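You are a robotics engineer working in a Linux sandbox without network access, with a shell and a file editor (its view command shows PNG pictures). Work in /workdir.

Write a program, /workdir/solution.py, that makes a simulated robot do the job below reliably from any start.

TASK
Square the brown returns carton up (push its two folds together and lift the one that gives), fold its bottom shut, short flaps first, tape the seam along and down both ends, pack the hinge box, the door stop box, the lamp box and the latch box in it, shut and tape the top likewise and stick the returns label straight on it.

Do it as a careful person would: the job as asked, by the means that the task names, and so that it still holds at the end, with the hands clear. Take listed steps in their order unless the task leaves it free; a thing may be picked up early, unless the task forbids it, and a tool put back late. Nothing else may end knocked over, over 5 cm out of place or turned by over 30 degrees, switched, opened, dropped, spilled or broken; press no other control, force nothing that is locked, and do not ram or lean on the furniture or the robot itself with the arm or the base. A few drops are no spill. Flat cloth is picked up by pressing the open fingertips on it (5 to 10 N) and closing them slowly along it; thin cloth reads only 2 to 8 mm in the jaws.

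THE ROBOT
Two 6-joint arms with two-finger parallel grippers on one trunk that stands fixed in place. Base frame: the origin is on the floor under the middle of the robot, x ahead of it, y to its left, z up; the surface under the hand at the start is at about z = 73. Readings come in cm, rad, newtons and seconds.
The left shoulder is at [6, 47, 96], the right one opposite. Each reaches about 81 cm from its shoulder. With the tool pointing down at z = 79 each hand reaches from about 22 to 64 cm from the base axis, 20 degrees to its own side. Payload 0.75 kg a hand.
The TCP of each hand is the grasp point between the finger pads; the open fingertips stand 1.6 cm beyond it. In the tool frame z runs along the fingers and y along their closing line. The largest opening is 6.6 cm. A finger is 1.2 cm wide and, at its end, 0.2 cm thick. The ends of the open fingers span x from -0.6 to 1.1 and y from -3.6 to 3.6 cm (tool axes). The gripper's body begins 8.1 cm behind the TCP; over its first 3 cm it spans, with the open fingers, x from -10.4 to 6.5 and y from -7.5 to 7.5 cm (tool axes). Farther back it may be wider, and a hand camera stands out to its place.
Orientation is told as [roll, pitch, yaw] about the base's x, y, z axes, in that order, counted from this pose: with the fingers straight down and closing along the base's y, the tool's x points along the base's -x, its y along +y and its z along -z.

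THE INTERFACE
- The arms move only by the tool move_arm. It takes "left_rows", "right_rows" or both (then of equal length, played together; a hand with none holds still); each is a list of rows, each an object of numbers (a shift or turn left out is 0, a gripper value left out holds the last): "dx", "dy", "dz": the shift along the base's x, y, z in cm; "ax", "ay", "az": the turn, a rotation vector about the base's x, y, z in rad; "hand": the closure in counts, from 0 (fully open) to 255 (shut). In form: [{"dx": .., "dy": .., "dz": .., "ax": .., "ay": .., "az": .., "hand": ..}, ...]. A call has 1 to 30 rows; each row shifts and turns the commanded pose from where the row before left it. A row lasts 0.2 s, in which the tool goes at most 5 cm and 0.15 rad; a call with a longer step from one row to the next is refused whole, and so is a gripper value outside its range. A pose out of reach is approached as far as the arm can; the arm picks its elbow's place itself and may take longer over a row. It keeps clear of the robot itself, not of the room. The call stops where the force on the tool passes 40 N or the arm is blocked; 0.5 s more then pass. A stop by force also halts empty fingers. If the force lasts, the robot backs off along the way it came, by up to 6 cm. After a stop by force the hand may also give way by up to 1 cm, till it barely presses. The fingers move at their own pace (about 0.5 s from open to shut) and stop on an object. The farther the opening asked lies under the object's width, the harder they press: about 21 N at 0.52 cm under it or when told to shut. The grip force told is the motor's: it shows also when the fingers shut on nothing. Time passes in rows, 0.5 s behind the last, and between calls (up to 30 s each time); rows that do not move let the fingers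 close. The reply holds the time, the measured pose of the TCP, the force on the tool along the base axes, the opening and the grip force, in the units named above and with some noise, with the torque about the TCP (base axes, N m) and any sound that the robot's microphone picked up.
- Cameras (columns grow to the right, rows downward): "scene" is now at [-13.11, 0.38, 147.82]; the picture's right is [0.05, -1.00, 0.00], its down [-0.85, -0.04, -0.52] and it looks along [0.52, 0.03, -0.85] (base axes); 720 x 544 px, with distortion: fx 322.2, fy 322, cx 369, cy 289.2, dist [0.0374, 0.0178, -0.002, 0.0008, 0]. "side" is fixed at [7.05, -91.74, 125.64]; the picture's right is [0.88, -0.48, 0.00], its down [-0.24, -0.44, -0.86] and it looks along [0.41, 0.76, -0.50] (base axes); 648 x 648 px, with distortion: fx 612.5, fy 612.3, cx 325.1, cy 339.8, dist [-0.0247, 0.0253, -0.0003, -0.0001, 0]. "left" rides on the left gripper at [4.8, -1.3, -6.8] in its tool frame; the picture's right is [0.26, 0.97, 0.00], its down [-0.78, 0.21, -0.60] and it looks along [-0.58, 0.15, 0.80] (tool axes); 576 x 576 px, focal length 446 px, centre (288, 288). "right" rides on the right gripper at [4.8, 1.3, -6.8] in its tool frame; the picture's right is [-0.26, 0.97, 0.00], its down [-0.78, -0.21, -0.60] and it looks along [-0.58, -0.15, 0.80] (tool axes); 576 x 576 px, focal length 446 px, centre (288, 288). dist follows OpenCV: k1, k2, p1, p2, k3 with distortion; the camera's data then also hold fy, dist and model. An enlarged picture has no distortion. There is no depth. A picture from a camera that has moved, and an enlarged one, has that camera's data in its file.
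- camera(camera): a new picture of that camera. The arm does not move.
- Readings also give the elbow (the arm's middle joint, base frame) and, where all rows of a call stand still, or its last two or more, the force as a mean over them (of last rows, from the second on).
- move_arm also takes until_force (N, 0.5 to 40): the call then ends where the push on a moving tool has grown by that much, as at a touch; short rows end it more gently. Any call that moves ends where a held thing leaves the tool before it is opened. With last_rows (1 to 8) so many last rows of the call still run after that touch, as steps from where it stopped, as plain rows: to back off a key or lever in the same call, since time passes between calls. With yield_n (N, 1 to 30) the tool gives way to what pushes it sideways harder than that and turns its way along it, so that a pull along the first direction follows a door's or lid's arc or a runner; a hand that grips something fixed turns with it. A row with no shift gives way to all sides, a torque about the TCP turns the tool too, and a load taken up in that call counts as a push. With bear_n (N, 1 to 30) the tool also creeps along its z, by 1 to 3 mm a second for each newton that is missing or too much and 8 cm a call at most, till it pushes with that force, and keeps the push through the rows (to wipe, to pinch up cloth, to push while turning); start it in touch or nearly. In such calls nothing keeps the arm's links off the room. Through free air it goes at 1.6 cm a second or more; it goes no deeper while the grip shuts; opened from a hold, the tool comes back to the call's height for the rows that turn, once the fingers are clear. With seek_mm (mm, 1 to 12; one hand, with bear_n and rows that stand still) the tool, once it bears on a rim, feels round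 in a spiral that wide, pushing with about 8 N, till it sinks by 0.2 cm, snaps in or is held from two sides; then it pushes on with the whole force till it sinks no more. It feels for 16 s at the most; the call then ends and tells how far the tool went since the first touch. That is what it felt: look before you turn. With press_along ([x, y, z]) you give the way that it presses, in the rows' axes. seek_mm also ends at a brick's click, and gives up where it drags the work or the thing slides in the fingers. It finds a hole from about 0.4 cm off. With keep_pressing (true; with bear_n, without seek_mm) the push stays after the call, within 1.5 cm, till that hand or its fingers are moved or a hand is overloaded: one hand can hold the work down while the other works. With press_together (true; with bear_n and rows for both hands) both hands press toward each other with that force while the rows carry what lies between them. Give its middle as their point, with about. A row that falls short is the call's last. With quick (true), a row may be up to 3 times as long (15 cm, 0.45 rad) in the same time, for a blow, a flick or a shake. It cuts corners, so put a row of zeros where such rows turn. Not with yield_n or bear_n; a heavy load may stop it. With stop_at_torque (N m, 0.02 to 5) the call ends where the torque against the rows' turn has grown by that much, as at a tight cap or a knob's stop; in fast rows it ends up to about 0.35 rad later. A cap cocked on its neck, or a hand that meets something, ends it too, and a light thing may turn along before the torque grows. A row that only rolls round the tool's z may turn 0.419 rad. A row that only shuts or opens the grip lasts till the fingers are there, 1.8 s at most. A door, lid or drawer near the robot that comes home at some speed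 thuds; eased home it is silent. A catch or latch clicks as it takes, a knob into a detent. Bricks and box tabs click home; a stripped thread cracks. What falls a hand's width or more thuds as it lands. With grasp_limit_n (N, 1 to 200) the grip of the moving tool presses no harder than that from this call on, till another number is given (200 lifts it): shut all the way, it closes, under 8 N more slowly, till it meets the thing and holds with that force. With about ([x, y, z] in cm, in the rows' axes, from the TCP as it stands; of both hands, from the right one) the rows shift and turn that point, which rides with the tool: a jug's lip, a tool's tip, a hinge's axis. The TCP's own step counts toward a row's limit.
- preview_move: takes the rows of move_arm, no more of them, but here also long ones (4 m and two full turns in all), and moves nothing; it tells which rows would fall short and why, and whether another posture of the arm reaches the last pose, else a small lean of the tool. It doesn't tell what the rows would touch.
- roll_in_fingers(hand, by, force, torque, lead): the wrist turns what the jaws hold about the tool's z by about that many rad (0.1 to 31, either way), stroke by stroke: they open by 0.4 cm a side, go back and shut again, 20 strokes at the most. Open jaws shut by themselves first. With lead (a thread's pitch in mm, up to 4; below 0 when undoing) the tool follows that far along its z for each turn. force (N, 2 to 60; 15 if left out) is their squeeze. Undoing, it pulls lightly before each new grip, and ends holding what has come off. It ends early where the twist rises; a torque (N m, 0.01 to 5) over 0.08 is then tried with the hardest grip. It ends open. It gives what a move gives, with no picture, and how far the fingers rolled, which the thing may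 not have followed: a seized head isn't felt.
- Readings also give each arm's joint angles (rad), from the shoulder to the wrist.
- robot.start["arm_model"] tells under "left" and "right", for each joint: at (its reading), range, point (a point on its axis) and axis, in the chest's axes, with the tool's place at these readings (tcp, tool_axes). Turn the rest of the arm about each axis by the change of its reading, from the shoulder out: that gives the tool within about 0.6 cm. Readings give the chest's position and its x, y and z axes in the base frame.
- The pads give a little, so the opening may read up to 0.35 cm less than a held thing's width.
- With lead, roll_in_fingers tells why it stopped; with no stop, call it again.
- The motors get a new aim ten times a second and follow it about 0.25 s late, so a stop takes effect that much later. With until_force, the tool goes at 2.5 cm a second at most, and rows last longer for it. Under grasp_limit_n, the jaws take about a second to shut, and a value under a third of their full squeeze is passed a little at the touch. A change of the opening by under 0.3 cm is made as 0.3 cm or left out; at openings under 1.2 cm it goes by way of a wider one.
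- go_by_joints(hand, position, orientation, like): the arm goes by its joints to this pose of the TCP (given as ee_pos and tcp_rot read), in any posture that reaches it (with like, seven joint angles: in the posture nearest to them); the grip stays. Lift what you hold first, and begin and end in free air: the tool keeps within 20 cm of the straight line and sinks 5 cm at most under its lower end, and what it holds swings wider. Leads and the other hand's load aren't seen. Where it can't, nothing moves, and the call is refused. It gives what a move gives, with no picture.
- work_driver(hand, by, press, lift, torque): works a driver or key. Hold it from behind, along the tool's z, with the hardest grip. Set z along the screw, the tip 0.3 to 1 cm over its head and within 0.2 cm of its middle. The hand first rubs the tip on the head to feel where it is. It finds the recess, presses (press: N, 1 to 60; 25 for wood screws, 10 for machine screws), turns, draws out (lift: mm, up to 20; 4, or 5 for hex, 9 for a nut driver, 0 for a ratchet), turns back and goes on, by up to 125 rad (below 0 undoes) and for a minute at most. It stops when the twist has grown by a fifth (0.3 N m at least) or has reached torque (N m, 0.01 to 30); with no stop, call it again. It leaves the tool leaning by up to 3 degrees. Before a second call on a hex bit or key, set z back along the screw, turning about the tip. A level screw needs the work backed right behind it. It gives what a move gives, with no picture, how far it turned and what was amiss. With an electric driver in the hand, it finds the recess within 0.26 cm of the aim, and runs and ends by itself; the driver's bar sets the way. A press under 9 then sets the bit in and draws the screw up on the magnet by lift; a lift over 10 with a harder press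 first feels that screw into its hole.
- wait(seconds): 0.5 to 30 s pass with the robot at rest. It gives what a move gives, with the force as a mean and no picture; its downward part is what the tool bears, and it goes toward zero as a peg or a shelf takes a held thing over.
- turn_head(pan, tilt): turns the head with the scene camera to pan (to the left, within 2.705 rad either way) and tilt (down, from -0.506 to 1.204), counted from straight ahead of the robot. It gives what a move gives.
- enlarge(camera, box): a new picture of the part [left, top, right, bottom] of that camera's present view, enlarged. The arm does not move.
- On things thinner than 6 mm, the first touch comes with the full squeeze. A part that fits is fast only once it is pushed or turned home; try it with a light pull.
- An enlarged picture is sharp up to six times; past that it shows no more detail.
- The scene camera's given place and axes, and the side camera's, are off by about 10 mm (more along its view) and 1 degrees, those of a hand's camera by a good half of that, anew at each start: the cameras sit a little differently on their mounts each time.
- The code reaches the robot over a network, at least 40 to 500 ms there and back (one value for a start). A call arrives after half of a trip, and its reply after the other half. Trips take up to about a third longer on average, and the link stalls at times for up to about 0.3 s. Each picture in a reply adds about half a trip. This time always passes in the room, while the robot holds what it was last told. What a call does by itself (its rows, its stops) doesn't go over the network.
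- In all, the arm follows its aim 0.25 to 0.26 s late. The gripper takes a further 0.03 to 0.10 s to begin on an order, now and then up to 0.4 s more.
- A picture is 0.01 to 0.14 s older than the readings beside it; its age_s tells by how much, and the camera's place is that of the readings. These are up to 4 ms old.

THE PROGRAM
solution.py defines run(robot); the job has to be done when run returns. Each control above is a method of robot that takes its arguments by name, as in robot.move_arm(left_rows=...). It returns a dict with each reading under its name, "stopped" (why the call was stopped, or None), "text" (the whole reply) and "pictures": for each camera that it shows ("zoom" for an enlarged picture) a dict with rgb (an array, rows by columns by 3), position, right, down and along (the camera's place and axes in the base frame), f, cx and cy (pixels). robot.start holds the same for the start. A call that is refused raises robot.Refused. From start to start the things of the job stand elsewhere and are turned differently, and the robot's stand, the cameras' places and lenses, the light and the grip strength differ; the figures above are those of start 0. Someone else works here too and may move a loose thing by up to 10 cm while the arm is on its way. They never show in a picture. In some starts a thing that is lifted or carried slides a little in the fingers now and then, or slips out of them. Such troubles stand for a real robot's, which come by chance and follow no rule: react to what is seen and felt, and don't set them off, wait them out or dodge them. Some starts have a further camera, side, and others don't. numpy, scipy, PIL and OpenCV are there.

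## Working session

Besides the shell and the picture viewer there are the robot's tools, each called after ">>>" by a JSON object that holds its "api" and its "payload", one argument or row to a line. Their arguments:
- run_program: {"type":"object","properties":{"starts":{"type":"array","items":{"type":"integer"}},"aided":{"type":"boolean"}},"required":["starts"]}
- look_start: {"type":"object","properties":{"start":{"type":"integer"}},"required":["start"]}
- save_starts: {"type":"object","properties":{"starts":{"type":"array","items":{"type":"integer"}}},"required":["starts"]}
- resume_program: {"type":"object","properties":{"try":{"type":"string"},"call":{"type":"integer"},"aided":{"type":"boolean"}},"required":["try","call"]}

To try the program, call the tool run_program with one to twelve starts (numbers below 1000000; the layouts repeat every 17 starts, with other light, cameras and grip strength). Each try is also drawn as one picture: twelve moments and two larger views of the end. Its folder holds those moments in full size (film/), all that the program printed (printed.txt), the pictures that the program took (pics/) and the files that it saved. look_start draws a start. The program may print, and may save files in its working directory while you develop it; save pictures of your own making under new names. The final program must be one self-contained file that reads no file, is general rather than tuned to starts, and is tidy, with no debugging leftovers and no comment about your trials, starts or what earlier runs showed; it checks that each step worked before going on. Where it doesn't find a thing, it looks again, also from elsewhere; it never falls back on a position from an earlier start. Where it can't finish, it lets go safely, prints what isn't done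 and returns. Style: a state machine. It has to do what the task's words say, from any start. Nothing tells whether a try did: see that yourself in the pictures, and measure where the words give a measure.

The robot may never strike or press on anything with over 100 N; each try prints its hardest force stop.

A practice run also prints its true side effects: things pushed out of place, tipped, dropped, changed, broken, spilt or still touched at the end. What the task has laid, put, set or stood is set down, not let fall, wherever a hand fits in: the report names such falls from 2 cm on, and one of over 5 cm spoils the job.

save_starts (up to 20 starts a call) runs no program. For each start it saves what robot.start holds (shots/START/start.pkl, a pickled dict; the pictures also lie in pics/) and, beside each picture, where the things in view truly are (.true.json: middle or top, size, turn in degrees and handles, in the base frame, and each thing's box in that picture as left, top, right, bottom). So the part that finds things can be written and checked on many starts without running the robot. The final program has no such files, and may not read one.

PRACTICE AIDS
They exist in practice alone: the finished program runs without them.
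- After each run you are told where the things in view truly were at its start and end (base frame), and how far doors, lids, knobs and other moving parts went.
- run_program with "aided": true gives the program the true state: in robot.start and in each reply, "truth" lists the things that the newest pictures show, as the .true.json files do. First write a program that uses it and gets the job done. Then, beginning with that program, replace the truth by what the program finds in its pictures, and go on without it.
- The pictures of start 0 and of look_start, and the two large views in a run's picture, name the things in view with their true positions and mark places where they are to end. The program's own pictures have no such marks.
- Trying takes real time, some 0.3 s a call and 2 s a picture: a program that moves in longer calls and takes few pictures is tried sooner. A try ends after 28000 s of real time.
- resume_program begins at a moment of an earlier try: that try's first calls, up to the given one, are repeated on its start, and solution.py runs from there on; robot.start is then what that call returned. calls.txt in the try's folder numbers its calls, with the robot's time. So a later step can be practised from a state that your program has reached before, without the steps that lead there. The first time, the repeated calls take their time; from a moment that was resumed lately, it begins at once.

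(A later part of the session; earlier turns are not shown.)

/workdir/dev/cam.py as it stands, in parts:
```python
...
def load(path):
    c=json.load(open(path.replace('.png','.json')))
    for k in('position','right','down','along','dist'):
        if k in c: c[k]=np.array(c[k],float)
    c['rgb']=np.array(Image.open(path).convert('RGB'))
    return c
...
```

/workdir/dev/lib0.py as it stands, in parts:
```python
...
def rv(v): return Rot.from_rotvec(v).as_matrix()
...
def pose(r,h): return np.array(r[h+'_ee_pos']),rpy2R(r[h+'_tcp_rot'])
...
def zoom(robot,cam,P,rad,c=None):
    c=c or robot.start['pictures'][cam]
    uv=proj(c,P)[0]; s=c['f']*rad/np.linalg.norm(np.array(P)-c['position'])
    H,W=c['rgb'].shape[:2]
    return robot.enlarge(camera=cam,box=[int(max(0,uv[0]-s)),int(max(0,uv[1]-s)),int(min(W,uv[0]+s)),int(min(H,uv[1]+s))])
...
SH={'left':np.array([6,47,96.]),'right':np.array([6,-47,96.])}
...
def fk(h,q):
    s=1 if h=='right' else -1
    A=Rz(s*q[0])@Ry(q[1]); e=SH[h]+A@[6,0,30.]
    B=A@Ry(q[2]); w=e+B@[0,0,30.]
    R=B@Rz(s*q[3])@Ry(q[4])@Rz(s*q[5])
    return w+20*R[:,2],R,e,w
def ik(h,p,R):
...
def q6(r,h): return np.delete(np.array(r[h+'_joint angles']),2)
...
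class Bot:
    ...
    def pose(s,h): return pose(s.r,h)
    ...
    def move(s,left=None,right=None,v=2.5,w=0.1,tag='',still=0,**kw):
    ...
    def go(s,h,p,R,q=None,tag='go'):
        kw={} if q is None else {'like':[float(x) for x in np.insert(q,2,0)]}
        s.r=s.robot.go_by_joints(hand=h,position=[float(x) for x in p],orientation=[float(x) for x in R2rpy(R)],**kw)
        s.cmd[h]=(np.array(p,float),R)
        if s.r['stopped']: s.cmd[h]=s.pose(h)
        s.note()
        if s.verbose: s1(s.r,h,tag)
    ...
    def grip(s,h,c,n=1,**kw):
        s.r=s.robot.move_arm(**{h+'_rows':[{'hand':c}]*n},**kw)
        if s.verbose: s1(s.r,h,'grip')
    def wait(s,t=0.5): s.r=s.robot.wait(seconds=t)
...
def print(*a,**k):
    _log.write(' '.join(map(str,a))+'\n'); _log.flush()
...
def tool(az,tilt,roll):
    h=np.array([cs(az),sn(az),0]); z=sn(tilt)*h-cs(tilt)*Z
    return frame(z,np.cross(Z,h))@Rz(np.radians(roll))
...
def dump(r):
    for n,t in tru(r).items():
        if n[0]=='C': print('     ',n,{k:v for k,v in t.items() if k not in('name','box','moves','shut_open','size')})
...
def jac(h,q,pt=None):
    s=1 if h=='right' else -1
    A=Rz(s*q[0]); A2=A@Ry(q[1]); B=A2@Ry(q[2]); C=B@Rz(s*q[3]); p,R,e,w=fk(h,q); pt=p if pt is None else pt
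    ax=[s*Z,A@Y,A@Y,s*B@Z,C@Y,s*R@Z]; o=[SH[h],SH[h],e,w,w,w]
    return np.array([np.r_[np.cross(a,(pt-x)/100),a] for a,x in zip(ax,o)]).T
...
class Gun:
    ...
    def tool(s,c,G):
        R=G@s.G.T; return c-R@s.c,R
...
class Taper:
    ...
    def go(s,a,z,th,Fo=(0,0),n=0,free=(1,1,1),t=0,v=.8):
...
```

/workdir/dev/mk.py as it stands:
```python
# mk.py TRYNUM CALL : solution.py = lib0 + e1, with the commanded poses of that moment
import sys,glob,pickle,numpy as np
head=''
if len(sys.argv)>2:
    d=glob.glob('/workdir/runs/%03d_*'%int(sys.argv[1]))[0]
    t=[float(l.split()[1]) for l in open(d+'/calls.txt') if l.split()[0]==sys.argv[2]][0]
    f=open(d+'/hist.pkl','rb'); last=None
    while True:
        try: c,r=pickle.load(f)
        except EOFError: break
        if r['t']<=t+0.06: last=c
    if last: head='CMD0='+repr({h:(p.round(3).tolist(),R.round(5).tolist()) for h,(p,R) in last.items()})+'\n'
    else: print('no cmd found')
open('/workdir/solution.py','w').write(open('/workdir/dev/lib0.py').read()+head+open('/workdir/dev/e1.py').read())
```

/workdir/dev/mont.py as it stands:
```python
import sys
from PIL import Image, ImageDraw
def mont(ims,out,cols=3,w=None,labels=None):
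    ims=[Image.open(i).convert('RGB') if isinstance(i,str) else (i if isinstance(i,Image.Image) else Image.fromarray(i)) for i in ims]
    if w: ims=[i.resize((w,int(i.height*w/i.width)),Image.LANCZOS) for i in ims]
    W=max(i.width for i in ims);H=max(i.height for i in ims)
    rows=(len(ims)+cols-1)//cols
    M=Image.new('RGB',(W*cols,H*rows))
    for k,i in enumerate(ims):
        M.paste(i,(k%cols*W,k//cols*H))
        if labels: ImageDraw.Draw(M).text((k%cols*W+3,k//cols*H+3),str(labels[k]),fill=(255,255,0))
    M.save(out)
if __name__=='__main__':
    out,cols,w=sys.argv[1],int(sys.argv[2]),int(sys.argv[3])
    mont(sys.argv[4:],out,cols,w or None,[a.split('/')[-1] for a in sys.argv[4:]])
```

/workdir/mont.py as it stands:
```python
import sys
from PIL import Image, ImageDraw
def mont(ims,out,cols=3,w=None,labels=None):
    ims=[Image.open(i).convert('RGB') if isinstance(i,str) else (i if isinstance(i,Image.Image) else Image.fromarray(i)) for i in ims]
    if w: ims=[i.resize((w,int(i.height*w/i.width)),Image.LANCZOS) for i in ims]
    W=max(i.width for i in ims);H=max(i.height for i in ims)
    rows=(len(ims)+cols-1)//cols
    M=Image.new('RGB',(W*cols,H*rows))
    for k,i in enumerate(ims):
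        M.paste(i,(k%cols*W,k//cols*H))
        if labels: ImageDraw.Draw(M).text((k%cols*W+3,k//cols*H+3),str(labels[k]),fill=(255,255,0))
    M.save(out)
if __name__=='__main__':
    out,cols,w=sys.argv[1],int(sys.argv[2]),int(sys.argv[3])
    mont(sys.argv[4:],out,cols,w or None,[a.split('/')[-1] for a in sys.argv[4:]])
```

View /workdir/v/a.png

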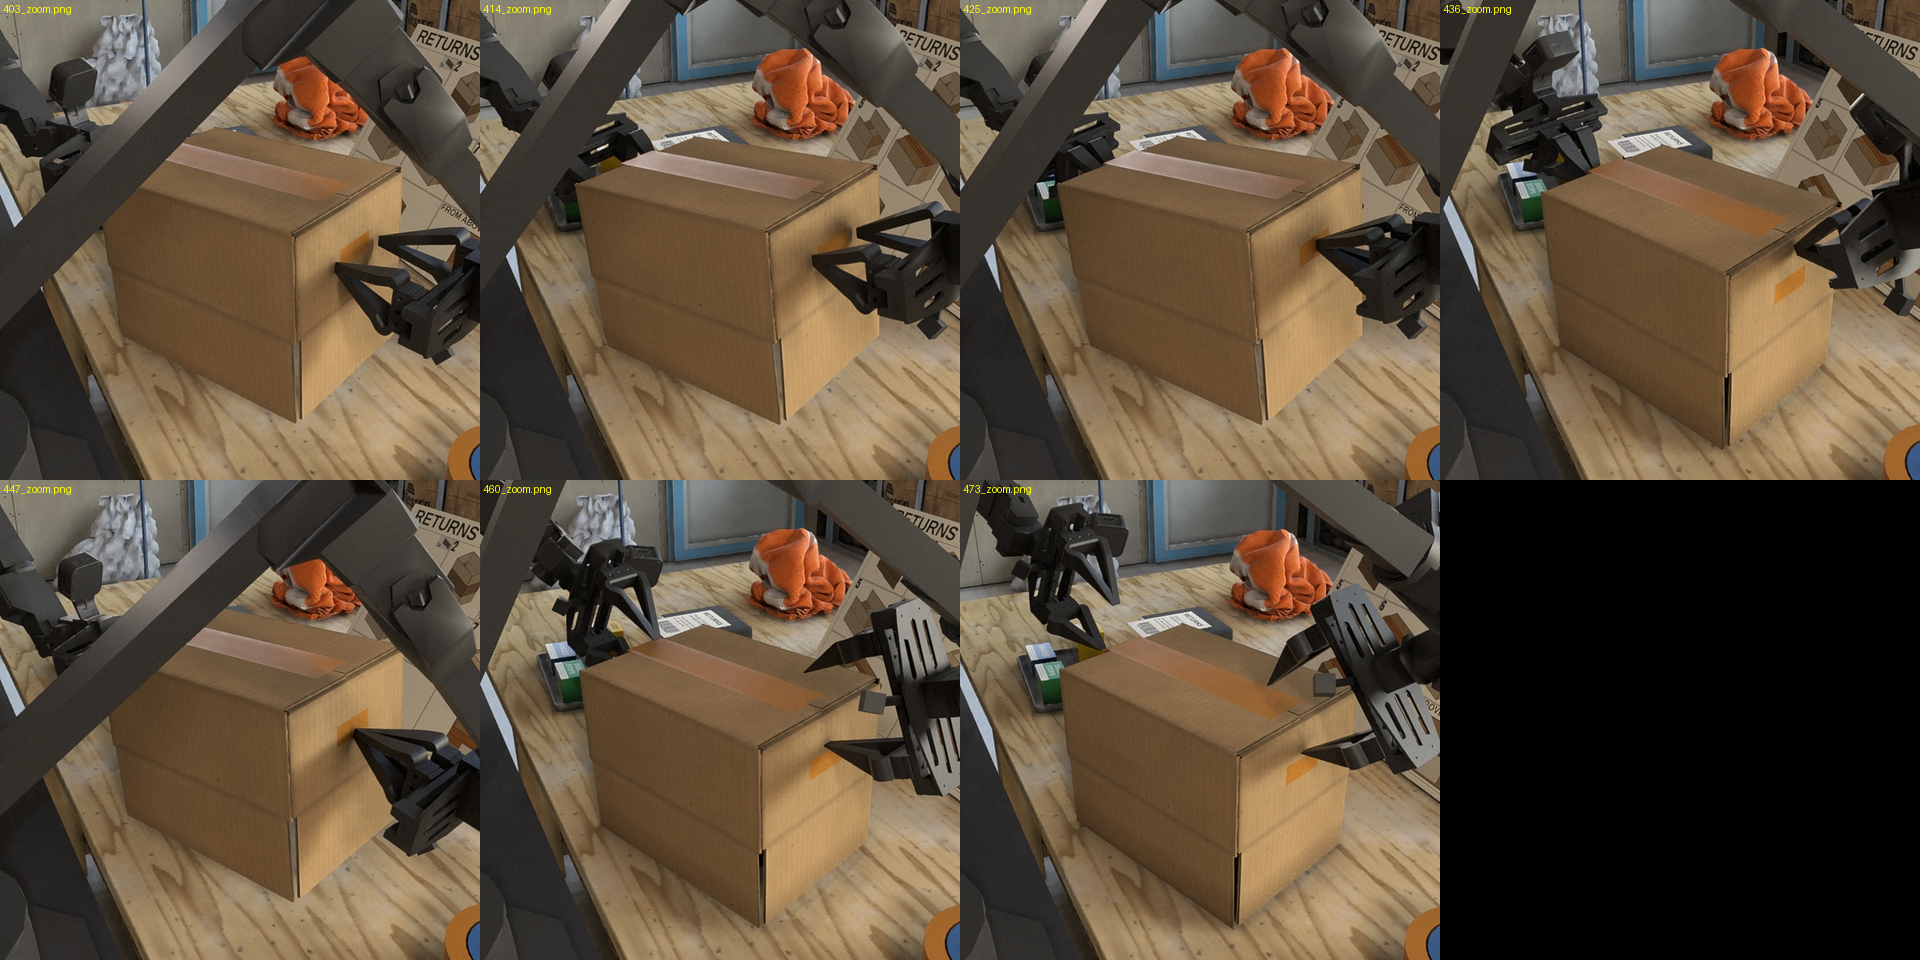

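```bash
cd /workdir
cat > dev/e1.py <<'E'
import time
def run(robot):
    b=Bot(robot); rng=np.random.default_rng(1); b.verbose=False
    rec=[]; c=robot.start['pictures']['scene']
    P={'left':[((34,-8,92),-60,40,0),((32,-4,84),-62,15,0),((36,15,90),-45,5,0),((46,8,92),-30,55,90),((38,-18,96),-60,62,0),((36,-14,88),-80,85,0),((40,-10,82),-60,30,90),((30,20,95),-50,10,90)],
       'right':[((46,-33,92),120,45,0),((40,-23,98),30,10,0),((34,-8,84),50,10,0),((48,-18,90),30,15,90),((36,-52,92),0,35,0),((44,-35,88),110,85,0),((36,-24,88),30,70,-90),((46,-42,84),60,10,90)]}
    park={'left':((34,32,104),-20,20,0),'right':((34,-55,104),0,20,0)}
    def log(h,kind,t0,dq=None):
        rec.append(dict(h=h,kind=kind,cmd=b.cmd[h],q=q6(b.r,h),pose=b.pose(h),F=b.r[h+'_force'],T=b.r[h+'_ft_torque'],dt=b.r['t']-t0,real=time.time(),stop=b.r['stopped']))
    def goto(h,x):
        p,R=np.array(x[0],float),tool(*x[1:]); qs=ik(h,p,R)
        if not qs: print('no ik',h,x); return False
        q=min(qs,key=lambda a:abs(a-q6(b.r,h)).max()); t0=b.r['t']; q0=q6(b.r,h)
        try: b.go(h,p,R,q)
        except robot.Refused as ex: print('refused',h,x,ex); return False
        log(h,'go',t0); print(h,x,'dq',abs(q-q0).max().round(2),'dt %.1f'%(b.r['t']-t0),'err',b.pose(h)[0]-p,b.r['stopped']); return True
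    for h in SH: b.grip(h,255)
    for h in SH: goto(h,park[h])
    robot.camera(camera='scene')
    for h in SH:
        for x in P[h]:
            if not goto(h,x): continue
            t0=b.r['t']; b.wait(1.5); log(h,'wait',t0)
            for i in range(3):
                d=rng.normal(size=3); d=d/np.linalg.norm(d)*2.5; d[2]=abs(d[2]) if i==0 else d[2]; a=rng.normal(size=3)*.05
                t0=b.r['t']; p,R=b.cmd[h]
                if not ik(h,p+d,rv(a)@R): continue
                b.move(**{h:(p+d,rv(a)@R)},v=1.5); log(h,'rows',t0)
            p,R=b.pose(h); r=zoom(robot,'scene',p,9,c); log(h,'pic',t0)
            rec[-1]['pic']={k:v for k,v in r['pictures']['zoom'].items()}
        goto(h,park[h])
    pickle.dump(rec,open('rec.pkl','wb'))
    print('real',rec[0]['real'],rec[-1]['real'],'robot',b.r['t'])
E
python3 dev/mk.py
```

```text
(no output)
```

>>> {"api": "run_program", "payload": {
  "starts": [14,2,5,11,8,13],
  "aided": true
}}

```text
start 14: the program ran to its end; ended at 126 s after 102 calls; force stops 0; side effects: none; picture: runs/063_start14/film.png
truly, at the start (base frame, cm): brown returns carton middle [42.0, -11.8, 73.2], turned -90.0 degrees; hinge box middle [32.9, 24.1, 74.9], turned -95.0 degrees; brown returns carton inside top [37.5, -11.8, 81.8], turned -90.0 degrees; door stop box middle [31.9, 13.9, 75.4], turned -95.0 degrees; lamp box middle [40.7, 23.3, 76.3], turned -95.0 degrees; latch box middle [39.9, 13.1, 75.1], turned -95.0 degrees; returns label middle [51.9, 15.7, 80.5], turned -90.0 degrees; brown returns carton left bottom flap middle [33.0, -8.3, 73.9], turned to 0.0 degrees (shut 90.0, open 0.0); brown returns carton front bottom flap middle [32.6, -11.8, 73.2], turned to 0.0 degrees (shut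 90.0, open 0.0); brown returns carton left wall middle [42.0, -8.3, 73.9], turned to 2.0 degrees (shut 90.0, open 0.0); brown returns carton back bottom flap middle [32.6, -28.8, 74.2], turned to 0.0 degrees (shut 90.0, open 0.0); brown returns carton back wall middle [42.0, -28.8, 74.2], turned to 178.0 degrees (shut 90.0, open 0.0); brown returns carton left top flap middle [51.0, -8.3, 73.9], turned to 0.0 degrees (shut 90.0, open 0.0); brown returns carton front top flap middle [51.4, -11.8, 73.2], turned to 0.0 degrees (shut 90.0, open 0.0); brown returns carton right bottom flap middle [33.0, -32.3, 73.5], turned to -0.0 degrees (shut 90.0, open 0.0); spares tray middle [36.4, 18.5, 73.6], turned -95.0 degrees
truly, at the end (base frame, cm): brown returns carton middle [42.0, -11.8, 73.2], turned -90.0 degrees; hinge box middle [32.9, 24.1, 74.9], turned -95.0 degrees; brown returns carton inside top [37.5, -11.8, 81.8], turned -90.0 degrees; door stop box middle [31.9, 13.9, 75.4], turned -95.0 degrees; lamp box middle [40.7, 23.3, 76.3], turned -95.0 degrees; latch box middle [39.9, 13.1, 75.1], turned -95.0 degrees; returns label middle [51.9, 15.7, 80.5], turned -90.0 degrees; blue tape gun middle [43.5, -55.8, 75.9], turned 10.0 degrees; spares tray middle [36.4, 18.5, 73.6], turned -95.0 degrees; brown returns carton right bottom flap middle [33.0, -32.3, 73.5], turned to -0.0 degrees (shut 90.0, open 0.0); label feeder middle [54.5, 15.7, 76.7], turned -90.0 degrees; brown returns carton right wall middle [42.0, -32.3, 73.5], turned to 2.0 degrees (shut 90.0, open 0.0); brown returns carton back bottom flap middle [32.6, -28.8, 74.2], turned to 0.0 degrees (shut 90.0, open 0.0); brown returns carton back wall middle [42.0, -28.8, 74.2], turned to 178.0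 degrees (shut 90.0, open 0.0); brown returns carton right top flap middle [51.0, -32.3, 73.5], turned to -0.0 degrees (shut 90.0, open 0.0); brown returns carton back top flap middle [51.4, -28.8, 74.2], turned to 0.0 degrees (shut 90.0, open 0.0)
truly, parts that move: brown returns carton left bottom flap turns from 90 (shut) to 0 (open) degrees: 0 at the start, 0 to 0 on the way, 0 at the end; brown returns carton front bottom flap turns from 90 (shut) to 0 (open) degrees: 0 at the start, 0 to 0 on the way, 0 at the end; brown returns carton left wall turns from 90 (shut) to 0 (open) degrees: 2 at the start, 2 to 2 on the way, 2 at the end; brown returns carton back bottom flap turns from 90 (shut) to 0 (open) degrees: 0 at the start, 0 to 0 on the way, 0 at the end; brown returns carton back wall turns from 90 (shut) to 0 (open) degrees: 178 at the start, 178 to 178 on the way, 178 at the end; brown returns carton left top flap turns from 90 (shut) to 0 (open) degrees: 0 at the start, 0 to 0 on the way, 0 at the end; brown returns carton front top flap turns from 90 (shut) to 0 (open) degrees: 0 at the start, 0 to 0 on the way, 0 at the end; brown returns carton right bottom flap turns from 90 (shut) to 0 (open) degrees: -0 at the start, -0 to -0 on the way, -0 at the end

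start 2: the program ran to its end; ended at 137 s after 102 calls; force stops 0; side effects: none; picture: runs/063_start2/film.png
truly, at the start (base frame, cm): brown returns carton middle [37.4, -9.4, 73.2], turned -93.0 degrees; hinge box middle [29.4, 10.7, 74.9], turned 3.0 degrees; brown returns carton inside top [32.9, -9.1, 81.8], turned -93.0 degrees; door stop box middle [39.6, 11.2, 75.4], turned 3.0 degrees; lamp box middle [29.0, 18.5, 76.3], turned 3.0 degrees; latch box middle [39.2, 19.2, 75.1], turned 3.0 degrees; returns label middle [52.4, 18.9, 80.5], turned -77.0 degrees; spares tray middle [34.4, 15.0, 73.6], turned 3.0 degrees; label feeder middle [54.9, 19.4, 76.7], turned -77.0 degrees; brown returns carton left bottom flap middle [28.6, -5.4, 73.9], turned to 0.0 degrees (shut 90.0, open 0.0); brown returns carton left wall middle [37.6, -5.9, 73.9], turned to 2.0 degrees (shut 90.0, open 0.0); brown returns carton front bottom flap middle [28.0, -8.9, 73.2], turned to 0.0 degrees (shut 90.0, open 0.0); brown returns carton back wall middle [36.5, -26.3, 74.2], turned to 178.0 degrees (shut 90.0, open 0.0); brown returns carton back bottom flap middle [27.1, -25.8, 74.2], turned to 0.0 degrees (shut 90.0, open 0.0); brown returns carton left top flap middle [46.6, -6.3, 73.9], turned to 0.0 degrees (shut 90.0, open 0.0); brown returns carton front top flap middle [46.8, -9.9, 73.2], turned to 0.0 degrees (shut 90.0, open 0.0)
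truly, at the end (base frame, cm): brown returns carton middle [37.4, -9.4, 73.2], turned -93.0 degrees; hinge box middle [29.4, 10.7, 74.9], turned 3.0 degrees; brown returns carton inside top [32.9, -9.1, 81.8], turned -93.0 degrees; door stop box middle [39.6, 11.2, 75.4], turned 3.0 degrees; lamp box middle [29.0, 18.5, 76.3], turned 3.0 degrees; latch box middle [39.2, 19.2, 75.1], turned 3.0 degrees; returns label middle [52.4, 18.9, 80.5], turned -77.0 degrees; blue tape gun middle [43.6, -52.5, 75.9], turned 8.0 degrees; spares tray middle [34.4, 15.0, 73.6], turned 3.0 degrees; label feeder middle [54.9, 19.4, 76.7], turned -77.0 degrees; brown returns carton back wall middle [36.5, -26.3, 74.2], turned to 178.0 degrees (shut 90.0, open 0.0); brown returns carton back bottom flap middle [27.1, -25.8, 74.2], turned to 0.0 degrees (shut 90.0, open 0.0); brown returns carton back top flap middle [45.9, -26.8, 74.2], turned to 0.0 degrees (shut 90.0, open 0.0)
truly, parts that move: brown returns carton left bottom flap turns from 90 (shut) to 0 (open) degrees: 0 at the start, 0 to 0 on the way, 0 at the end; brown returns carton left wall turns from 90 (shut) to 0 (open) degrees: 2 at the start, 2 to 2 on the way, 2 at the end; brown returns carton front bottom flap turns from 90 (shut) to 0 (open) degrees: 0 at the start, 0 to 0 on the way, 0 at the end; brown returns carton back wall turns from 90 (shut) to 0 (open) degrees: 178 at the start, 178 to 178 on the way, 178 at the end; brown returns carton back bottom flap turns from 90 (shut) to 0 (open) degrees: 0 at the start, 0 to 0 on the way, 0 at the end; brown returns carton left top flap turns from 90 (shut) to 0 (open) degrees: 0 at the start, 0 to 0 on the way, 0 at the end; brown returns carton front top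 flap turns from 90 (shut) to 0 (open) degrees: 0 at the start, 0 to 0 on the way, 0 at the end; brown returns carton back top flap turns from 90 (shut) to 0 (open) degrees: 0 at the start, 0 to 0 on the way, 0 at the end

start 5: the program ran to its end; ended at 148 s after 102 calls; force stops 0; side effects: none; picture: runs/063_start5/film.png
truly, at the start (base frame, cm): brown returns carton middle [46.9, -21.0, 73.2], turned -90.0 degrees; hinge box middle [36.1, 9.9, 74.9], turned 12.0 degrees; brown returns carton inside top [42.4, -21.0, 81.8], turned -90.0 degrees; door stop box middle [46.1, 12.0, 75.4], turned 12.0 degrees; lamp box middle [34.5, 17.5, 76.3], turned 12.0 degrees; latch box middle [44.5, 19.8, 75.1], turned 12.0 degrees; returns label middle [59.0, 9.5, 80.5], turned -65.0 degrees; brown returns carton left bottom flap middle [37.9, -17.6, 73.9], turned to 0.0 degrees (shut 90.0, open 0.0); brown returns carton front bottom flap middle [37.5, -21.1, 73.2], turned to 0.0 degrees (shut 90.0, open 0.0); brown returns carton left wall middle [46.9, -17.5, 73.9], turned to 2.0 degrees (shut 90.0, open 0.0); spares tray middle [40.4, 14.9, 73.6], turned 12.0 degrees; brown returns carton left top flap middle [55.9, -17.5, 73.9], turned to 0.0 degrees (shut 90.0, open 0.0); brown returns carton front top flap middle [56.3, -21.0, 73.2], turned to 0.0 degrees (shut 90.0, open 0.0); brown returns carton back bottom flap middle [37.6, -38.1, 74.2], turned to 0.0 degrees (shut 90.0, open 0.0); brown returns carton back wall middle [47.0, -38.0, 74.2], turned to 178.0 degrees (shut 90.0, open 0.0); label feeder middle [61.4, 10.6, 76.7], turned -65.0 degrees
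truly, at the end (base frame, cm): brown returns carton middle [46.9, -21.0, 73.2], turned -90.0 degrees; hinge box middle [36.1, 9.9, 74.9], turned 12.0 degrees; brown returns carton inside top [42.4, -21.0, 81.8], turned -90.0 degrees; door stop box middle [46.1, 12.0, 75.4], turned 12.0 degrees; lamp box middle [34.5, 17.5, 76.3], turned 12.0 degrees; latch box middle [44.5, 19.8, 75.1], turned 12.0 degrees; returns label middle [59.0, 9.5, 80.5], turned -65.0 degrees; blue tape gun middle [48.0, -57.4, 75.9], turned 1.0 degrees; brown returns carton back bottom flap middle [37.6, -38.1, 74.2], turned to 0.0 degrees (shut 90.0, open 0.0); spares tray middle [40.4, 14.9, 73.6], turned 12.0 degrees; brown returns carton right wall middle [47.0, -41.5, 73.5], turned to 2.0 degrees (shut 90.0, open 0.0); brown returns carton back wall middle [47.0, -38.0, 74.2], turned to 178.0 degrees (shut 90.0, open 0.0); brown returns carton right top flap middle [56.0, -41.5, 73.5], turned to -0.0 degrees (shut 90.0, open 0.0); brown returns carton back top flap middle [56.4, -38.0, 74.2], turned to 0.0 degrees (shut 90.0, open 0.0); label feeder middle [61.4, 10.6, 76.7], turned -65.0 degrees
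truly, parts that move: brown returns carton left bottom flap turns from 90 (shut) to 0 (open) degrees: 0 at the start, 0 to 0 on the way, 0 at the end; brown returns carton front bottom flap turns from 90 (shut) to 0 (open) degrees: 0 at the start, 0 to 0 on the way, 0 at the end; brown returns carton left wall turns from 90 (shut) to 0 (open) degrees: 2 at the start, 2 to 2 on the way, 2 at the end; brown returns carton left top flap turns from 90 (shut) to 0 (open) degrees: 0 at the start, 0 to 0 on the way, 0 at the end; brown returns carton front top flap turns from 90 (shut) to 0 (open) degrees: 0 at the start, 0 to 0 on the way, 0 at the end; brown returns carton back bottom flap turns from 90 (shut) to 0 (open) degrees: 0 at the start, 0 to 0 on the way, 0 at the end; brown returns carton back wall turns from 90 (shut) to 0 (open) degrees: 178 at the start, 178 to 178 on the way, 178 at the end; brown returns carton back top flap turns from 90 (shut) to 0 (open) degrees: 0 at the start, 0 to 0 on the way, 0 at the end

start 11: the program ran to its end; ended at 133 s after 102 calls; force stops 0; side effects: none; picture: runs/063_start11/film.png
truly, at the start (base frame, cm): brown returns carton middle [41.1, -25.9, 73.2], turned -65.0 degrees; hinge box middle [36.5, 5.3, 74.9], turned 85.0 degrees; brown returns carton inside top [37.1, -27.7, 81.8], turned -65.0 degrees; door stop box middle [37.4, 15.5, 75.4], turned 85.0 degrees; lamp box middle [28.7, 6.0, 76.3], turned 85.0 degrees; latch box middle [29.4, 16.2, 75.1], turned 85.0 degrees; returns label middle [49.1, 4.7, 80.5], turned -69.0 degrees; spares tray middle [33.0, 10.9, 73.6], turned 85.0 degrees; label feeder middle [51.6, 5.6, 76.7], turned -69.0 degrees; brown returns carton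 left bottom flap middle [31.5, -26.4, 73.9], turned to 0.0 degrees (shut 90.0, open 0.0); brown returns carton left wall middle [39.7, -22.7, 73.9], turned to 2.0 degrees (shut 90.0, open 0.0); brown returns carton front bottom flap middle [32.6, -29.8, 73.2], turned to 0.0 degrees (shut 90.0, open 0.0); brown returns carton left top flap middle [47.8, -18.9, 73.9], turned to 0.0 degrees (shut 90.0, open 0.0); brown returns carton front top flap middle [49.7, -21.9, 73.2], turned to 0.0 degrees (shut 90.0, open 0.0); brown returns carton back bottom flap middle [39.7, -45.2, 74.2], turned to 0.0 degrees (shut 90.0, open 0.0); brown returns carton back wall middle [48.2, -41.3, 74.2], turned to 178.0 degrees (shut 90.0, open 0.0)
truly, at the end (base frame, cm): brown returns carton middle [41.1, -25.9, 73.2], turned -65.0 degrees; hinge box middle [36.5, 5.3, 74.9], turned 85.0 degrees; brown returns carton inside top [37.1, -27.7, 81.8], turned -65.0 degrees; door stop box middle [37.4, 15.5, 75.4], turned 85.0 degrees; lamp box middle [28.7, 6.0, 76.3], turned 85.0 degrees; latch box middle [29.4, 16.2, 75.1], turned 85.0 degrees; returns label middle [49.1, 4.7, 80.5], turned -69.0 degrees; blue tape gun middle [41.5, -64.8, 75.9], turned 11.0 degrees; brown returns carton back bottom flap middle [39.7, -45.2, 74.2], turned to 0.0 degrees (shut 90.0, open 0.0); brown returns carton right bottom flap middle [41.5, -48.3, 73.5], turned to -0.0 degrees (shut 90.0, open 0.0); brown returns carton back wall middle [48.2, -41.3, 74.2], turned to 178.0 degrees (shut 90.0, open 0.0); brown returns carton right wall middle [49.7, -44.5, 73.5], turned to 2.0 degrees (shut 90.0, open 0.0); spares tray middle [33.0, 10.9, 73.6], turned 85.0 degrees; brown returns carton front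 bottom flap middle [32.6, -29.8, 73.2], turned to 0.0 degrees (shut 90.0, open 0.0); brown returns carton right top flap middle [57.9, -40.7, 73.5], turned to -0.0 degrees (shut 90.0, open 0.0); brown returns carton back top flap middle [56.8, -37.4, 74.2], turned to 0.0 degrees (shut 90.0, open 0.0)
truly, parts that move: brown returns carton left bottom flap turns from 90 (shut) to 0 (open) degrees: 0 at the start, 0 to 0 on the way, 0 at the end; brown returns carton left wall turns from 90 (shut) to 0 (open) degrees: 2 at the start, 2 to 2 on the way, 2 at the end; brown returns carton front bottom flap turns from 90 (shut) to 0 (open) degrees: 0 at the start, 0 to 0 on the way, 0 at the end; brown returns carton left top flap turns from 90 (shut) to 0 (open) degrees: 0 at the start, 0 to 0 on the way, 0 at the end; brown returns carton front top flap turns from 90 (shut) to 0 (open) degrees: 0 at the start, 0 to 0 on the way, 0 at the end; brown returns carton back bottom flap turns from 90 (shut) to 0 (open) degrees: 0 at the start, 0 to 0 on the way, 0 at the end; brown returns carton back wall turns from 90 (shut) to 0 (open) degrees: 178 at the start, 178 to 178 on the way, 178 at the end; brown returns carton right bottom flap turns from 90 (shut) to 0 (open) degrees: -0 at the start, -0 to -0 on the way, -0 at the end

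start 8: the program ran to its end; ended at 128 s after 102 calls; force stops 0; side effects: none; picture: runs/063_start8/film.png
truly, at the start (base frame, cm): brown returns carton middle [37.8, -5.2, 73.2], turned -84.0 degrees; hinge box middle [37.2, 20.4, 74.9], turned 79.0 degrees; brown returns carton inside top [33.4, -5.7, 81.8], turned -84.0 degrees; door stop box middle [39.1, 30.5, 75.4], turned 79.0 degrees; lamp box middle [29.5, 21.9, 76.3], turned 79.0 degrees; latch box middle [31.3, 32.0, 75.1], turned 79.0 degrees; returns label middle [55.6, 23.1, 80.5], turned -115.0 degrees; brown returns carton left wall middle [37.4, -1.7, 73.9], turned to 2.0 degrees (shut 90.0, open 0.0); brown returns carton left bottom flap middle [28.5, -2.7, 73.9], turned to 0.0 degrees (shut 90.0, open 0.0); brown returns carton front bottom flap middle [28.5, -6.2, 73.2], turned to 0.0 degrees (shut 90.0, open 0.0); brown returns carton left top flap middle [46.4, -0.7, 73.9], turned to 0.0 degrees (shut 90.0, open 0.0); spares tray middle [34.3, 26.3, 73.6], turned 79.0 degrees; brown returns carton front top flap middle [47.1, -4.2, 73.2], turned to 0.0 degrees (shut 90.0, open 0.0); brown returns carton back wall middle [39.6, -22.1, 74.2], turned to 178.0 degrees (shut 90.0, open 0.0); brown returns carton back bottom flap middle [30.3, -23.1, 74.2], turned to 0.0 degrees (shut 90.0, open 0.0); brown returns carton back top flap middle [49.0, -21.1, 74.2], turned to 0.0 degrees (shut 90.0, open 0.0)
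truly, at the end (base frame, cm): brown returns carton middle [37.8, -5.2, 73.2], turned -84.0 degrees; hinge box middle [37.2, 20.4, 74.9], turned 79.0 degrees; brown returns carton inside top [33.4, -5.7, 81.8], turned -84.0 degrees; door stop box middle [39.1, 30.5, 75.4], turned 79.0 degrees; lamp box middle [29.5, 21.9, 76.3], turned 79.0 degrees; latch box middle [31.3, 32.0, 75.1], turned 79.0 degrees; returns label middle [55.6, 23.1, 80.5], turned -115.0 degrees; spares tray middle [34.3, 26.3, 73.6], turned 79.0 degrees; blue tape gun middle [42.3, -43.1, 75.9], turned 11.0 degrees; label feeder middle [58.0, 21.9, 76.7], turned -115.0 degrees; brown returns carton back bottom flap middle [30.3, -23.1, 74.2], turned to 0.0 degrees (shut 90.0, open 0.0); brown returns carton back wall middle [39.6, -22.1, 74.2], turned to 178.0 degrees (shut 90.0, open 0.0); brown returns carton right top flap middle [49.0, -24.6, 73.5], turned to -0.0 degrees (shut 90.0, open 0.0)
truly, parts that move: brown returns carton left wall turns from 90 (shut) to 0 (open) degrees: 2 at the start, 2 to 2 on the way, 2 at the end; brown returns carton left bottom flap turns from 90 (shut) to 0 (open) degrees: 0 at the start, 0 to 0 on the way, 0 at the end; brown returns carton front bottom flap turns from 90 (shut) to 0 (open) degrees: 0 at the start, 0 to 0 on the way, 0 at the end; brown returns carton left top flap turns from 90 (shut) to 0 (open) degrees: 0 at the start, 0 to 0 on the way, 0 at the end; brown returns carton front top flap turns from 90 (shut) to 0 (open) degrees: 0 at the start, 0 to 0 on the way, 0 at the end; brown returns carton back wall turns from 90 (shut) to 0 (open) degrees: 178 at the start, 178 to 178 on the way, 178 at the end; brown returns carton back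 bottom flap turns from 90 (shut) to 0 (open) degrees: 0 at the start, 0 to 0 on the way, 0 at the end; brown returns carton back top flap turns from 90 (shut) to 0 (open) degrees: 0 at the start, 0 to 0 on the way, 0 at the end

start 13: the program ran to its end; ended at 144 s after 102 calls; force stops 0; side effects: none; picture: runs/063_start13/film.png
truly, at the start (base frame, cm): brown returns carton middle [50.0, -15.8, 73.2], turned -107.0 degrees; hinge box middle [43.9, 16.2, 74.9], turned 90.0 degrees; brown returns carton inside top [45.7, -14.5, 81.8], turned -107.0 degrees; door stop box middle [43.8, 26.4, 75.4], turned 90.0 degrees; lamp box middle [36.1, 16.2, 76.3], turned 90.0 degrees; latch box middle [35.8, 26.4, 75.1], turned 90.0 degrees; returns label middle [57.8, 10.4, 80.5], turned -75.0 degrees; spares tray middle [39.9, 21.4, 73.6], turned 90.0 degrees; brown returns carton left bottom flap middle [42.4, -9.8, 73.9], turned to 0.0 degrees (shut 90.0, open 0.0); brown returns carton front bottom flap middle [41.0, -13.1, 73.2], turned to 0.0 degrees (shut 90.0, open 0.0); label feeder middle [60.3, 11.1, 76.7], turned -75.0 degrees; brown returns carton left wall middle [51.0, -12.4, 73.9], turned to 2.0 degrees (shut 90.0, open 0.0); brown returns carton back bottom flap middle [36.0, -29.3, 74.2], turned to 0.0 degrees (shut 90.0, open 0.0); brown returns carton right bottom flap middle [35.4, -32.8, 73.5], turned to -0.0 degrees (shut 90.0, open 0.0); brown returns carton back wall middle [45.0, -32.0, 74.2], turned to 178.0 degrees (shut 90.0, open 0.0); brown returns carton left top flap middle [59.6, -15.1, 73.9], turned to 0.0 degrees (shut 90.0, open 0.0)
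truly, at the end (base frame, cm): brown returns carton middle [50.0, -15.8, 73.2], turned -107.0 degrees; hinge box middle [43.9, 16.2, 74.9], turned 90.0 degrees; brown returns carton inside top [45.7, -14.5, 81.8], turned -107.0 degrees; door stop box middle [43.8, 26.4, 75.4], turned 90.0 degrees; lamp box middle [36.1, 16.2, 76.3], turned 90.0 degrees; latch box middle [35.8, 26.4, 75.1], turned 90.0 degrees; returns label middle [57.8, 10.4, 80.5], turned -75.0 degrees; blue tape gun middle [45.0, -53.7, 75.9], turned 9.0 degrees; spares tray middle [39.9, 21.4, 73.6], turned 90.0 degrees; brown returns carton right wall middle [44.0, -35.4, 73.5], turned to 2.0 degrees (shut 90.0, open 0.0); brown returns carton right bottom flap middle [35.4, -32.8, 73.5], turned to -0.0 degrees (shut 90.0, open 0.0); brown returns carton back wall middle [45.0, -32.0, 74.2], turned to 178.0 degrees (shut 90.0, open 0.0); brown returns carton back bottom flap middle [36.0, -29.3, 74.2], turned to 0.0 degrees (shut 90.0, open 0.0); brown returns carton right top flap middle [52.6, -38.0, 73.5], turned to -0.0 degrees (shut 90.0, open 0.0); brown returns carton back top flap middle [54.0, -34.8, 74.2], turned to 0.0 degrees (shut 90.0, open 0.0); label feeder middle [60.3, 11.1, 76.7], turned -75.0 degrees
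truly, parts that move: brown returns carton left bottom flap turns from 90 (shut) to 0 (open) degrees: 0 at the start, 0 to 0 on the way, 0 at the end; brown returns carton front bottom flap turns from 90 (shut) to 0 (open) degrees: 0 at the start, 0 to 0 on the way, 0 at the end; brown returns carton left wall turns from 90 (shut) to 0 (open) degrees: 2 at the start, 2 to 2 on the way, 2 at the end; brown returns carton back bottom flap turns from 90 (shut) to 0 (open) degrees: 0 at the start, 0 to 0 on the way, 0 at the end; brown returns carton right bottom flap turns from 90 (shut) to 0 (open) degrees: -0 at the start, -0 to -0 on the way, -0 at the end; brown returns carton back wall turns from 90 (shut) to 0 (open) degrees: 178 at the start, 178 to 178 on the way, 178 at the end; brown returns carton left top flap turns from 90 (shut) to 0 (open) degrees: 0 at the start, 0 to 0 on the way, 0 at the end; brown returns carton front top flap turns from 90 (shut) to 0 (open) degrees: 0 at the start, 0 to 0 on the way, 0 at the end
```

```bash
cd /workdir; ls -d runs/* | tail -6; for d in $(ls -d runs/* | tail -6); do tail -1 $d/log.txt; done; cat $(ls -d runs/* | tail -1)/log.txt
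```

```text
runs/063_start11
runs/063_start13
runs/063_start14
runs/063_start2
runs/063_start5
runs/063_start8
real 1798593874.6255453 1798593988.414849 robot 132.5
real 1798593874.3918443 1798593996.933291 robot 143.6
real 1798593873.0484557 1798593983.9445107 robot 125.8
real 1798593884.851472 1798594022.019582 robot 137.3
real 1798593896.4847069 1798594019.3937438 robot 147.5
real 1798593895.9961405 1798594008.2504523 robot 128.3
left ((34, 32, 104), -20, 20, 0) dq 0.48 dt 1.2 err [-0.08 -0.23 -0.58] None
right ((34, -55, 104), 0, 20, 0) dq 1.38 dt 2.3 err [-0.01  0.1  -0.52] None
left ((34, -8, 92), -60, 40, 0) dq 0.9 dt 1.9 err [-0.25  0.59 -1.33] None
left ((32, -4, 84), -62, 15, 0) dq 0.49 dt 1.5 err [-0.45  0.46 -1.03] None
left ((36, 15, 90), -45, 5, 0) dq 0.75 dt 1.9 err [-0.26  0.04 -1.34] None
left ((46, 8, 92), -30, 55, 90) dq 1.63 dt 2.7 err [ 0.08  0.36 -1.02] None
left ((38, -18, 96), -60, 62, 0) dq 1.93 dt 3.1 err [ 0.18  0.49 -1.69] None
left ((36, -14, 88), -80, 85, 0) dq 0.99 dt 2.0 err [-0.29 -0.01 -0.94] None
left ((40, -10, 82), -60, 30, 90) dq 2.22 dt 2.9 err [-0.29  1.08 -3.31] None
left ((30, 20, 95), -50, 10, 90) dq 1.18 dt 2.2 err [-0.15 -0.08 -0.82] None
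left ((34, 32, 104), -20, 20, 0) dq 1.71 dt 2.2 err [-0.38 -0.03 -1.19] None
right ((46, -33, 92), 120, 45, 0) dq 1.82 dt 2.1 err [-0.33 -0.37 -0.77] None
right ((40, -23, 98), 30, 10, 0) dq 2.33 dt 2.6 err [ 0.05 -0.24 -1.19] None
right ((34, -8, 84), 50, 10, 0) dq 0.44 dt 1.4 err [-0.41 -0.68 -0.79] None
right ((48, -18, 90), 30, 15, 90) dq 1.77 dt 2.3 err [-0.73 -0.22 -1.89] None
right ((36, -52, 92), 0, 35, 0) dq 2.15 dt 2.5 err [-0.11  0.21 -0.56] None
right ((44, -35, 88), 110, 85, 0) dq 1.41 dt 2.5 err [-0.35 -0.17 -0.6 ] None
right ((36, -24, 88), 30, 70, -90) dq 2.77 dt 4.0 err [ 0.07 -0.29 -0.8 ] None
right ((46, -42, 84), 60, 10, 90) dq 2.08 dt 3.1 err [-0.7   0.23 -0.68] None
right ((34, -55, 104), 0, 20, 0) dq 0.81 dt 1.8 err [ 0.13  0.16 -0.51] None
real 1798593895.9961405 1798594008.2504523 robot 128.3
```

```bash
cd /workdir
cat > dev/f1.py <<'E'
from geo import *
import glob,pickle
np.set_printoptions(precision=1,suppress=True,linewidth=200)
def grav(h,q):
    p,R,e,w=fk(h,q); t=np.zeros(6)
    J=lambda pt:jac(h,q,pt)[:3].T@(-Z)
    m=np.array([1,1,0,0,0,0]),np.array([1,1,1,0,0,0])
    return J(w+10*R[:,2]-1.5*R[:,0])*10+J((e+w)/2)*m[1]*8+J((e+SH[h])/2)*m[0]*6
for d in sorted(glob.glob('/workdir/runs/063_*')):
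    rec=pickle.load(open(d+'/rec.pkl','rb'))
    for h in SH:
        rr=[r for r in rec if r['h']==h and r['kind']!='pic']; E=[];D=[];G=[];K=[];prev=None;fe=[];cr=[]
        for r in rr:
            qs=ik(h,*r['cmd']); qc=min(qs,key=lambda a:abs(a-r['q']).max())
            fe.append(np.linalg.norm(fk(h,r['q'])[0]-r['pose'][0]))
            if prev is not None and r['kind']!='wait': E.append(qc-r['q']); D.append(r['q']-prev); G.append(grav(h,r['q'])); K.append(r['kind'])
            if r['kind']=='wait': cr.append(abs(r['q']-prev))
            prev=r['q']
        E,D,G=np.array(E)*1e3,np.array(D),np.array(G); out=[]
        for j in range(6):
            ok=abs(D[:,j])>.006; A=np.c_[np.sign(D[:,j]),G[:,j],np.sign(D[:,j])*abs(G[:,j])][ok]; 
            if j==0 or j==5: A=A[:,:1]
            elif j>2: A=A[:,:2]
            c=np.linalg.lstsq(A,E[ok,j],rcond=None)[0]; out.append(f'{c} {np.std(E[ok,j]-A@c):.1f}')
        print(d[-3:],h[0],' | '.join(out),'fk %.2f'%max(fe),'creep',np.max(cr,0)*1e3)
E
python3 dev/f1.py; python3 mont.py v/a.png 8 240 $(ls runs/063_start2/pics/*zoom.png runs/063_start13/pics/*zoom.png)
```

```text
t11 l [4.1] 2.5 | [ 5.4 -2.8  1. ] 3.2 | [ 8.3 -1.6  0.4] 4.8 | [  5.2 -11. ] 9.2 | [ 3.8 -4.9] 3.3 | [6.3] 9.8 fk 0.17 creep [2. 5. 7. 9. 6. 5.]
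t11 r [4.] 2.4 | [ 3.1 -2.7  1.1] 5.7 | [ 7.4 -2.1  0.5] 3.9 | [ 2.7 -7.6] 4.1 | [  3.3 -10.6] 4.1 | [6.4] 5.0 fk 0.12 creep [ 3.  3.  7. 14.  5. 21.]
t13 l [4.1] 2.3 | [ 4.5 -2.8  1.1] 2.1 | [15.4 -1.7 -1.4] 3.5 | [  4.8 -11.7] 7.3 | [ 2.5 -6.9] 4.4 | [5.9] 7.7 fk 0.12 creep [ 0.  4.  7. 21.  9. 19.]
t13 r [5.3] 1.9 | [ 2.4 -2.6  1.4] 2.4 | [ 7.7 -1.8 -0.2] 2.9 | [ 3.  -9.8] 3.6 | [ 2.8 -4.8] 3.1 | [5.4] 3.8 fk 0.11 creep [1. 4. 3. 5. 4. 5.]
t14 l [4.7] 1.8 | [10.  -2.7  0.2] 6.3 | [12.3 -2.  -0.6] 5.2 | [  5.  -14.7] 7.4 | [ 3.5 -7.7] 4.9 | [7.5] 7.6 fk 0.15 creep [ 2.  2.  3. 14.  9. 11.]
t14 r [3.1] 3.1 | [ 5.5 -2.5  1.1] 3.0 | [10.7 -2.2 -0.4] 2.8 | [ 3.7 -9. ] 3.3 | [ 3.  -9.6] 3.6 | [6.5] 4.8 fk 0.13 creep [ 0.  4.  3.  6.  4. 12.]
rt2 l [5.3] 3.4 | [ 5.9 -2.8  1. ] 3.1 | [10.8 -2.  -0.1] 5.1 | [ 5.  -0.4] 8.8 | [ 3.8 -5.6] 4.9 | [8.4] 10.4 fk 0.13 creep [1. 2. 2. 2. 4. 2.]
rt2 r [3.9] 2.4 | [ 8.4 -2.9  0.6] 4.6 | [ 7.6 -1.6  0.6] 2.7 | [  2.4 -12.6] 3.7 | [ 3.8 -7. ] 3.1 | [5.2] 3.1 fk 0.11 creep [2. 5. 4. 2. 3. 2.]
rt5 l [4.8] 2.6 | [ 6.6 -2.7  0.7] 2.0 | [-4.1 -1.3  2.8] 3.7 | [  6.1 -11. ] 10.7 | [ 3.3 -7.2] 3.4 | [8.2] 9.9 fk 0.15 creep [2. 4. 5. 7. 5. 3.]
rt5 r [3.5] 4.0 | [ 2.5 -2.5  1.3] 4.0 | [ 6.2 -1.9  1. ] 3.2 | [  4.4 -12.1] 7.7 | [ 2.5 -7.8] 2.8 | [6.7] 9.0 fk 0.10 creep [0. 5. 7. 7. 7. 2.]
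rt8 l [3.6] 2.4 | [10.6 -2.8  0.3] 6.5 | [19.9 -2.  -2.7] 4.5 | [ 4.6 -2.5] 8.1 | [ 2.5 -3.5] 4.3 | [7.2] 7.4 fk 0.14 creep [2. 2. 5. 2. 8. 2.]
rt8 r [5.5] 2.8 | [ 7.5 -2.5  0.8] 2.5 | [ 5.8 -2.1  0.9] 3.0 | [  3.9 -10.1] 5.7 | [ 3.5 -9.3] 4.4 | [6.7] 5.5 fk 0.13 creep [4. 2. 4. 3. 7. 2.]
```

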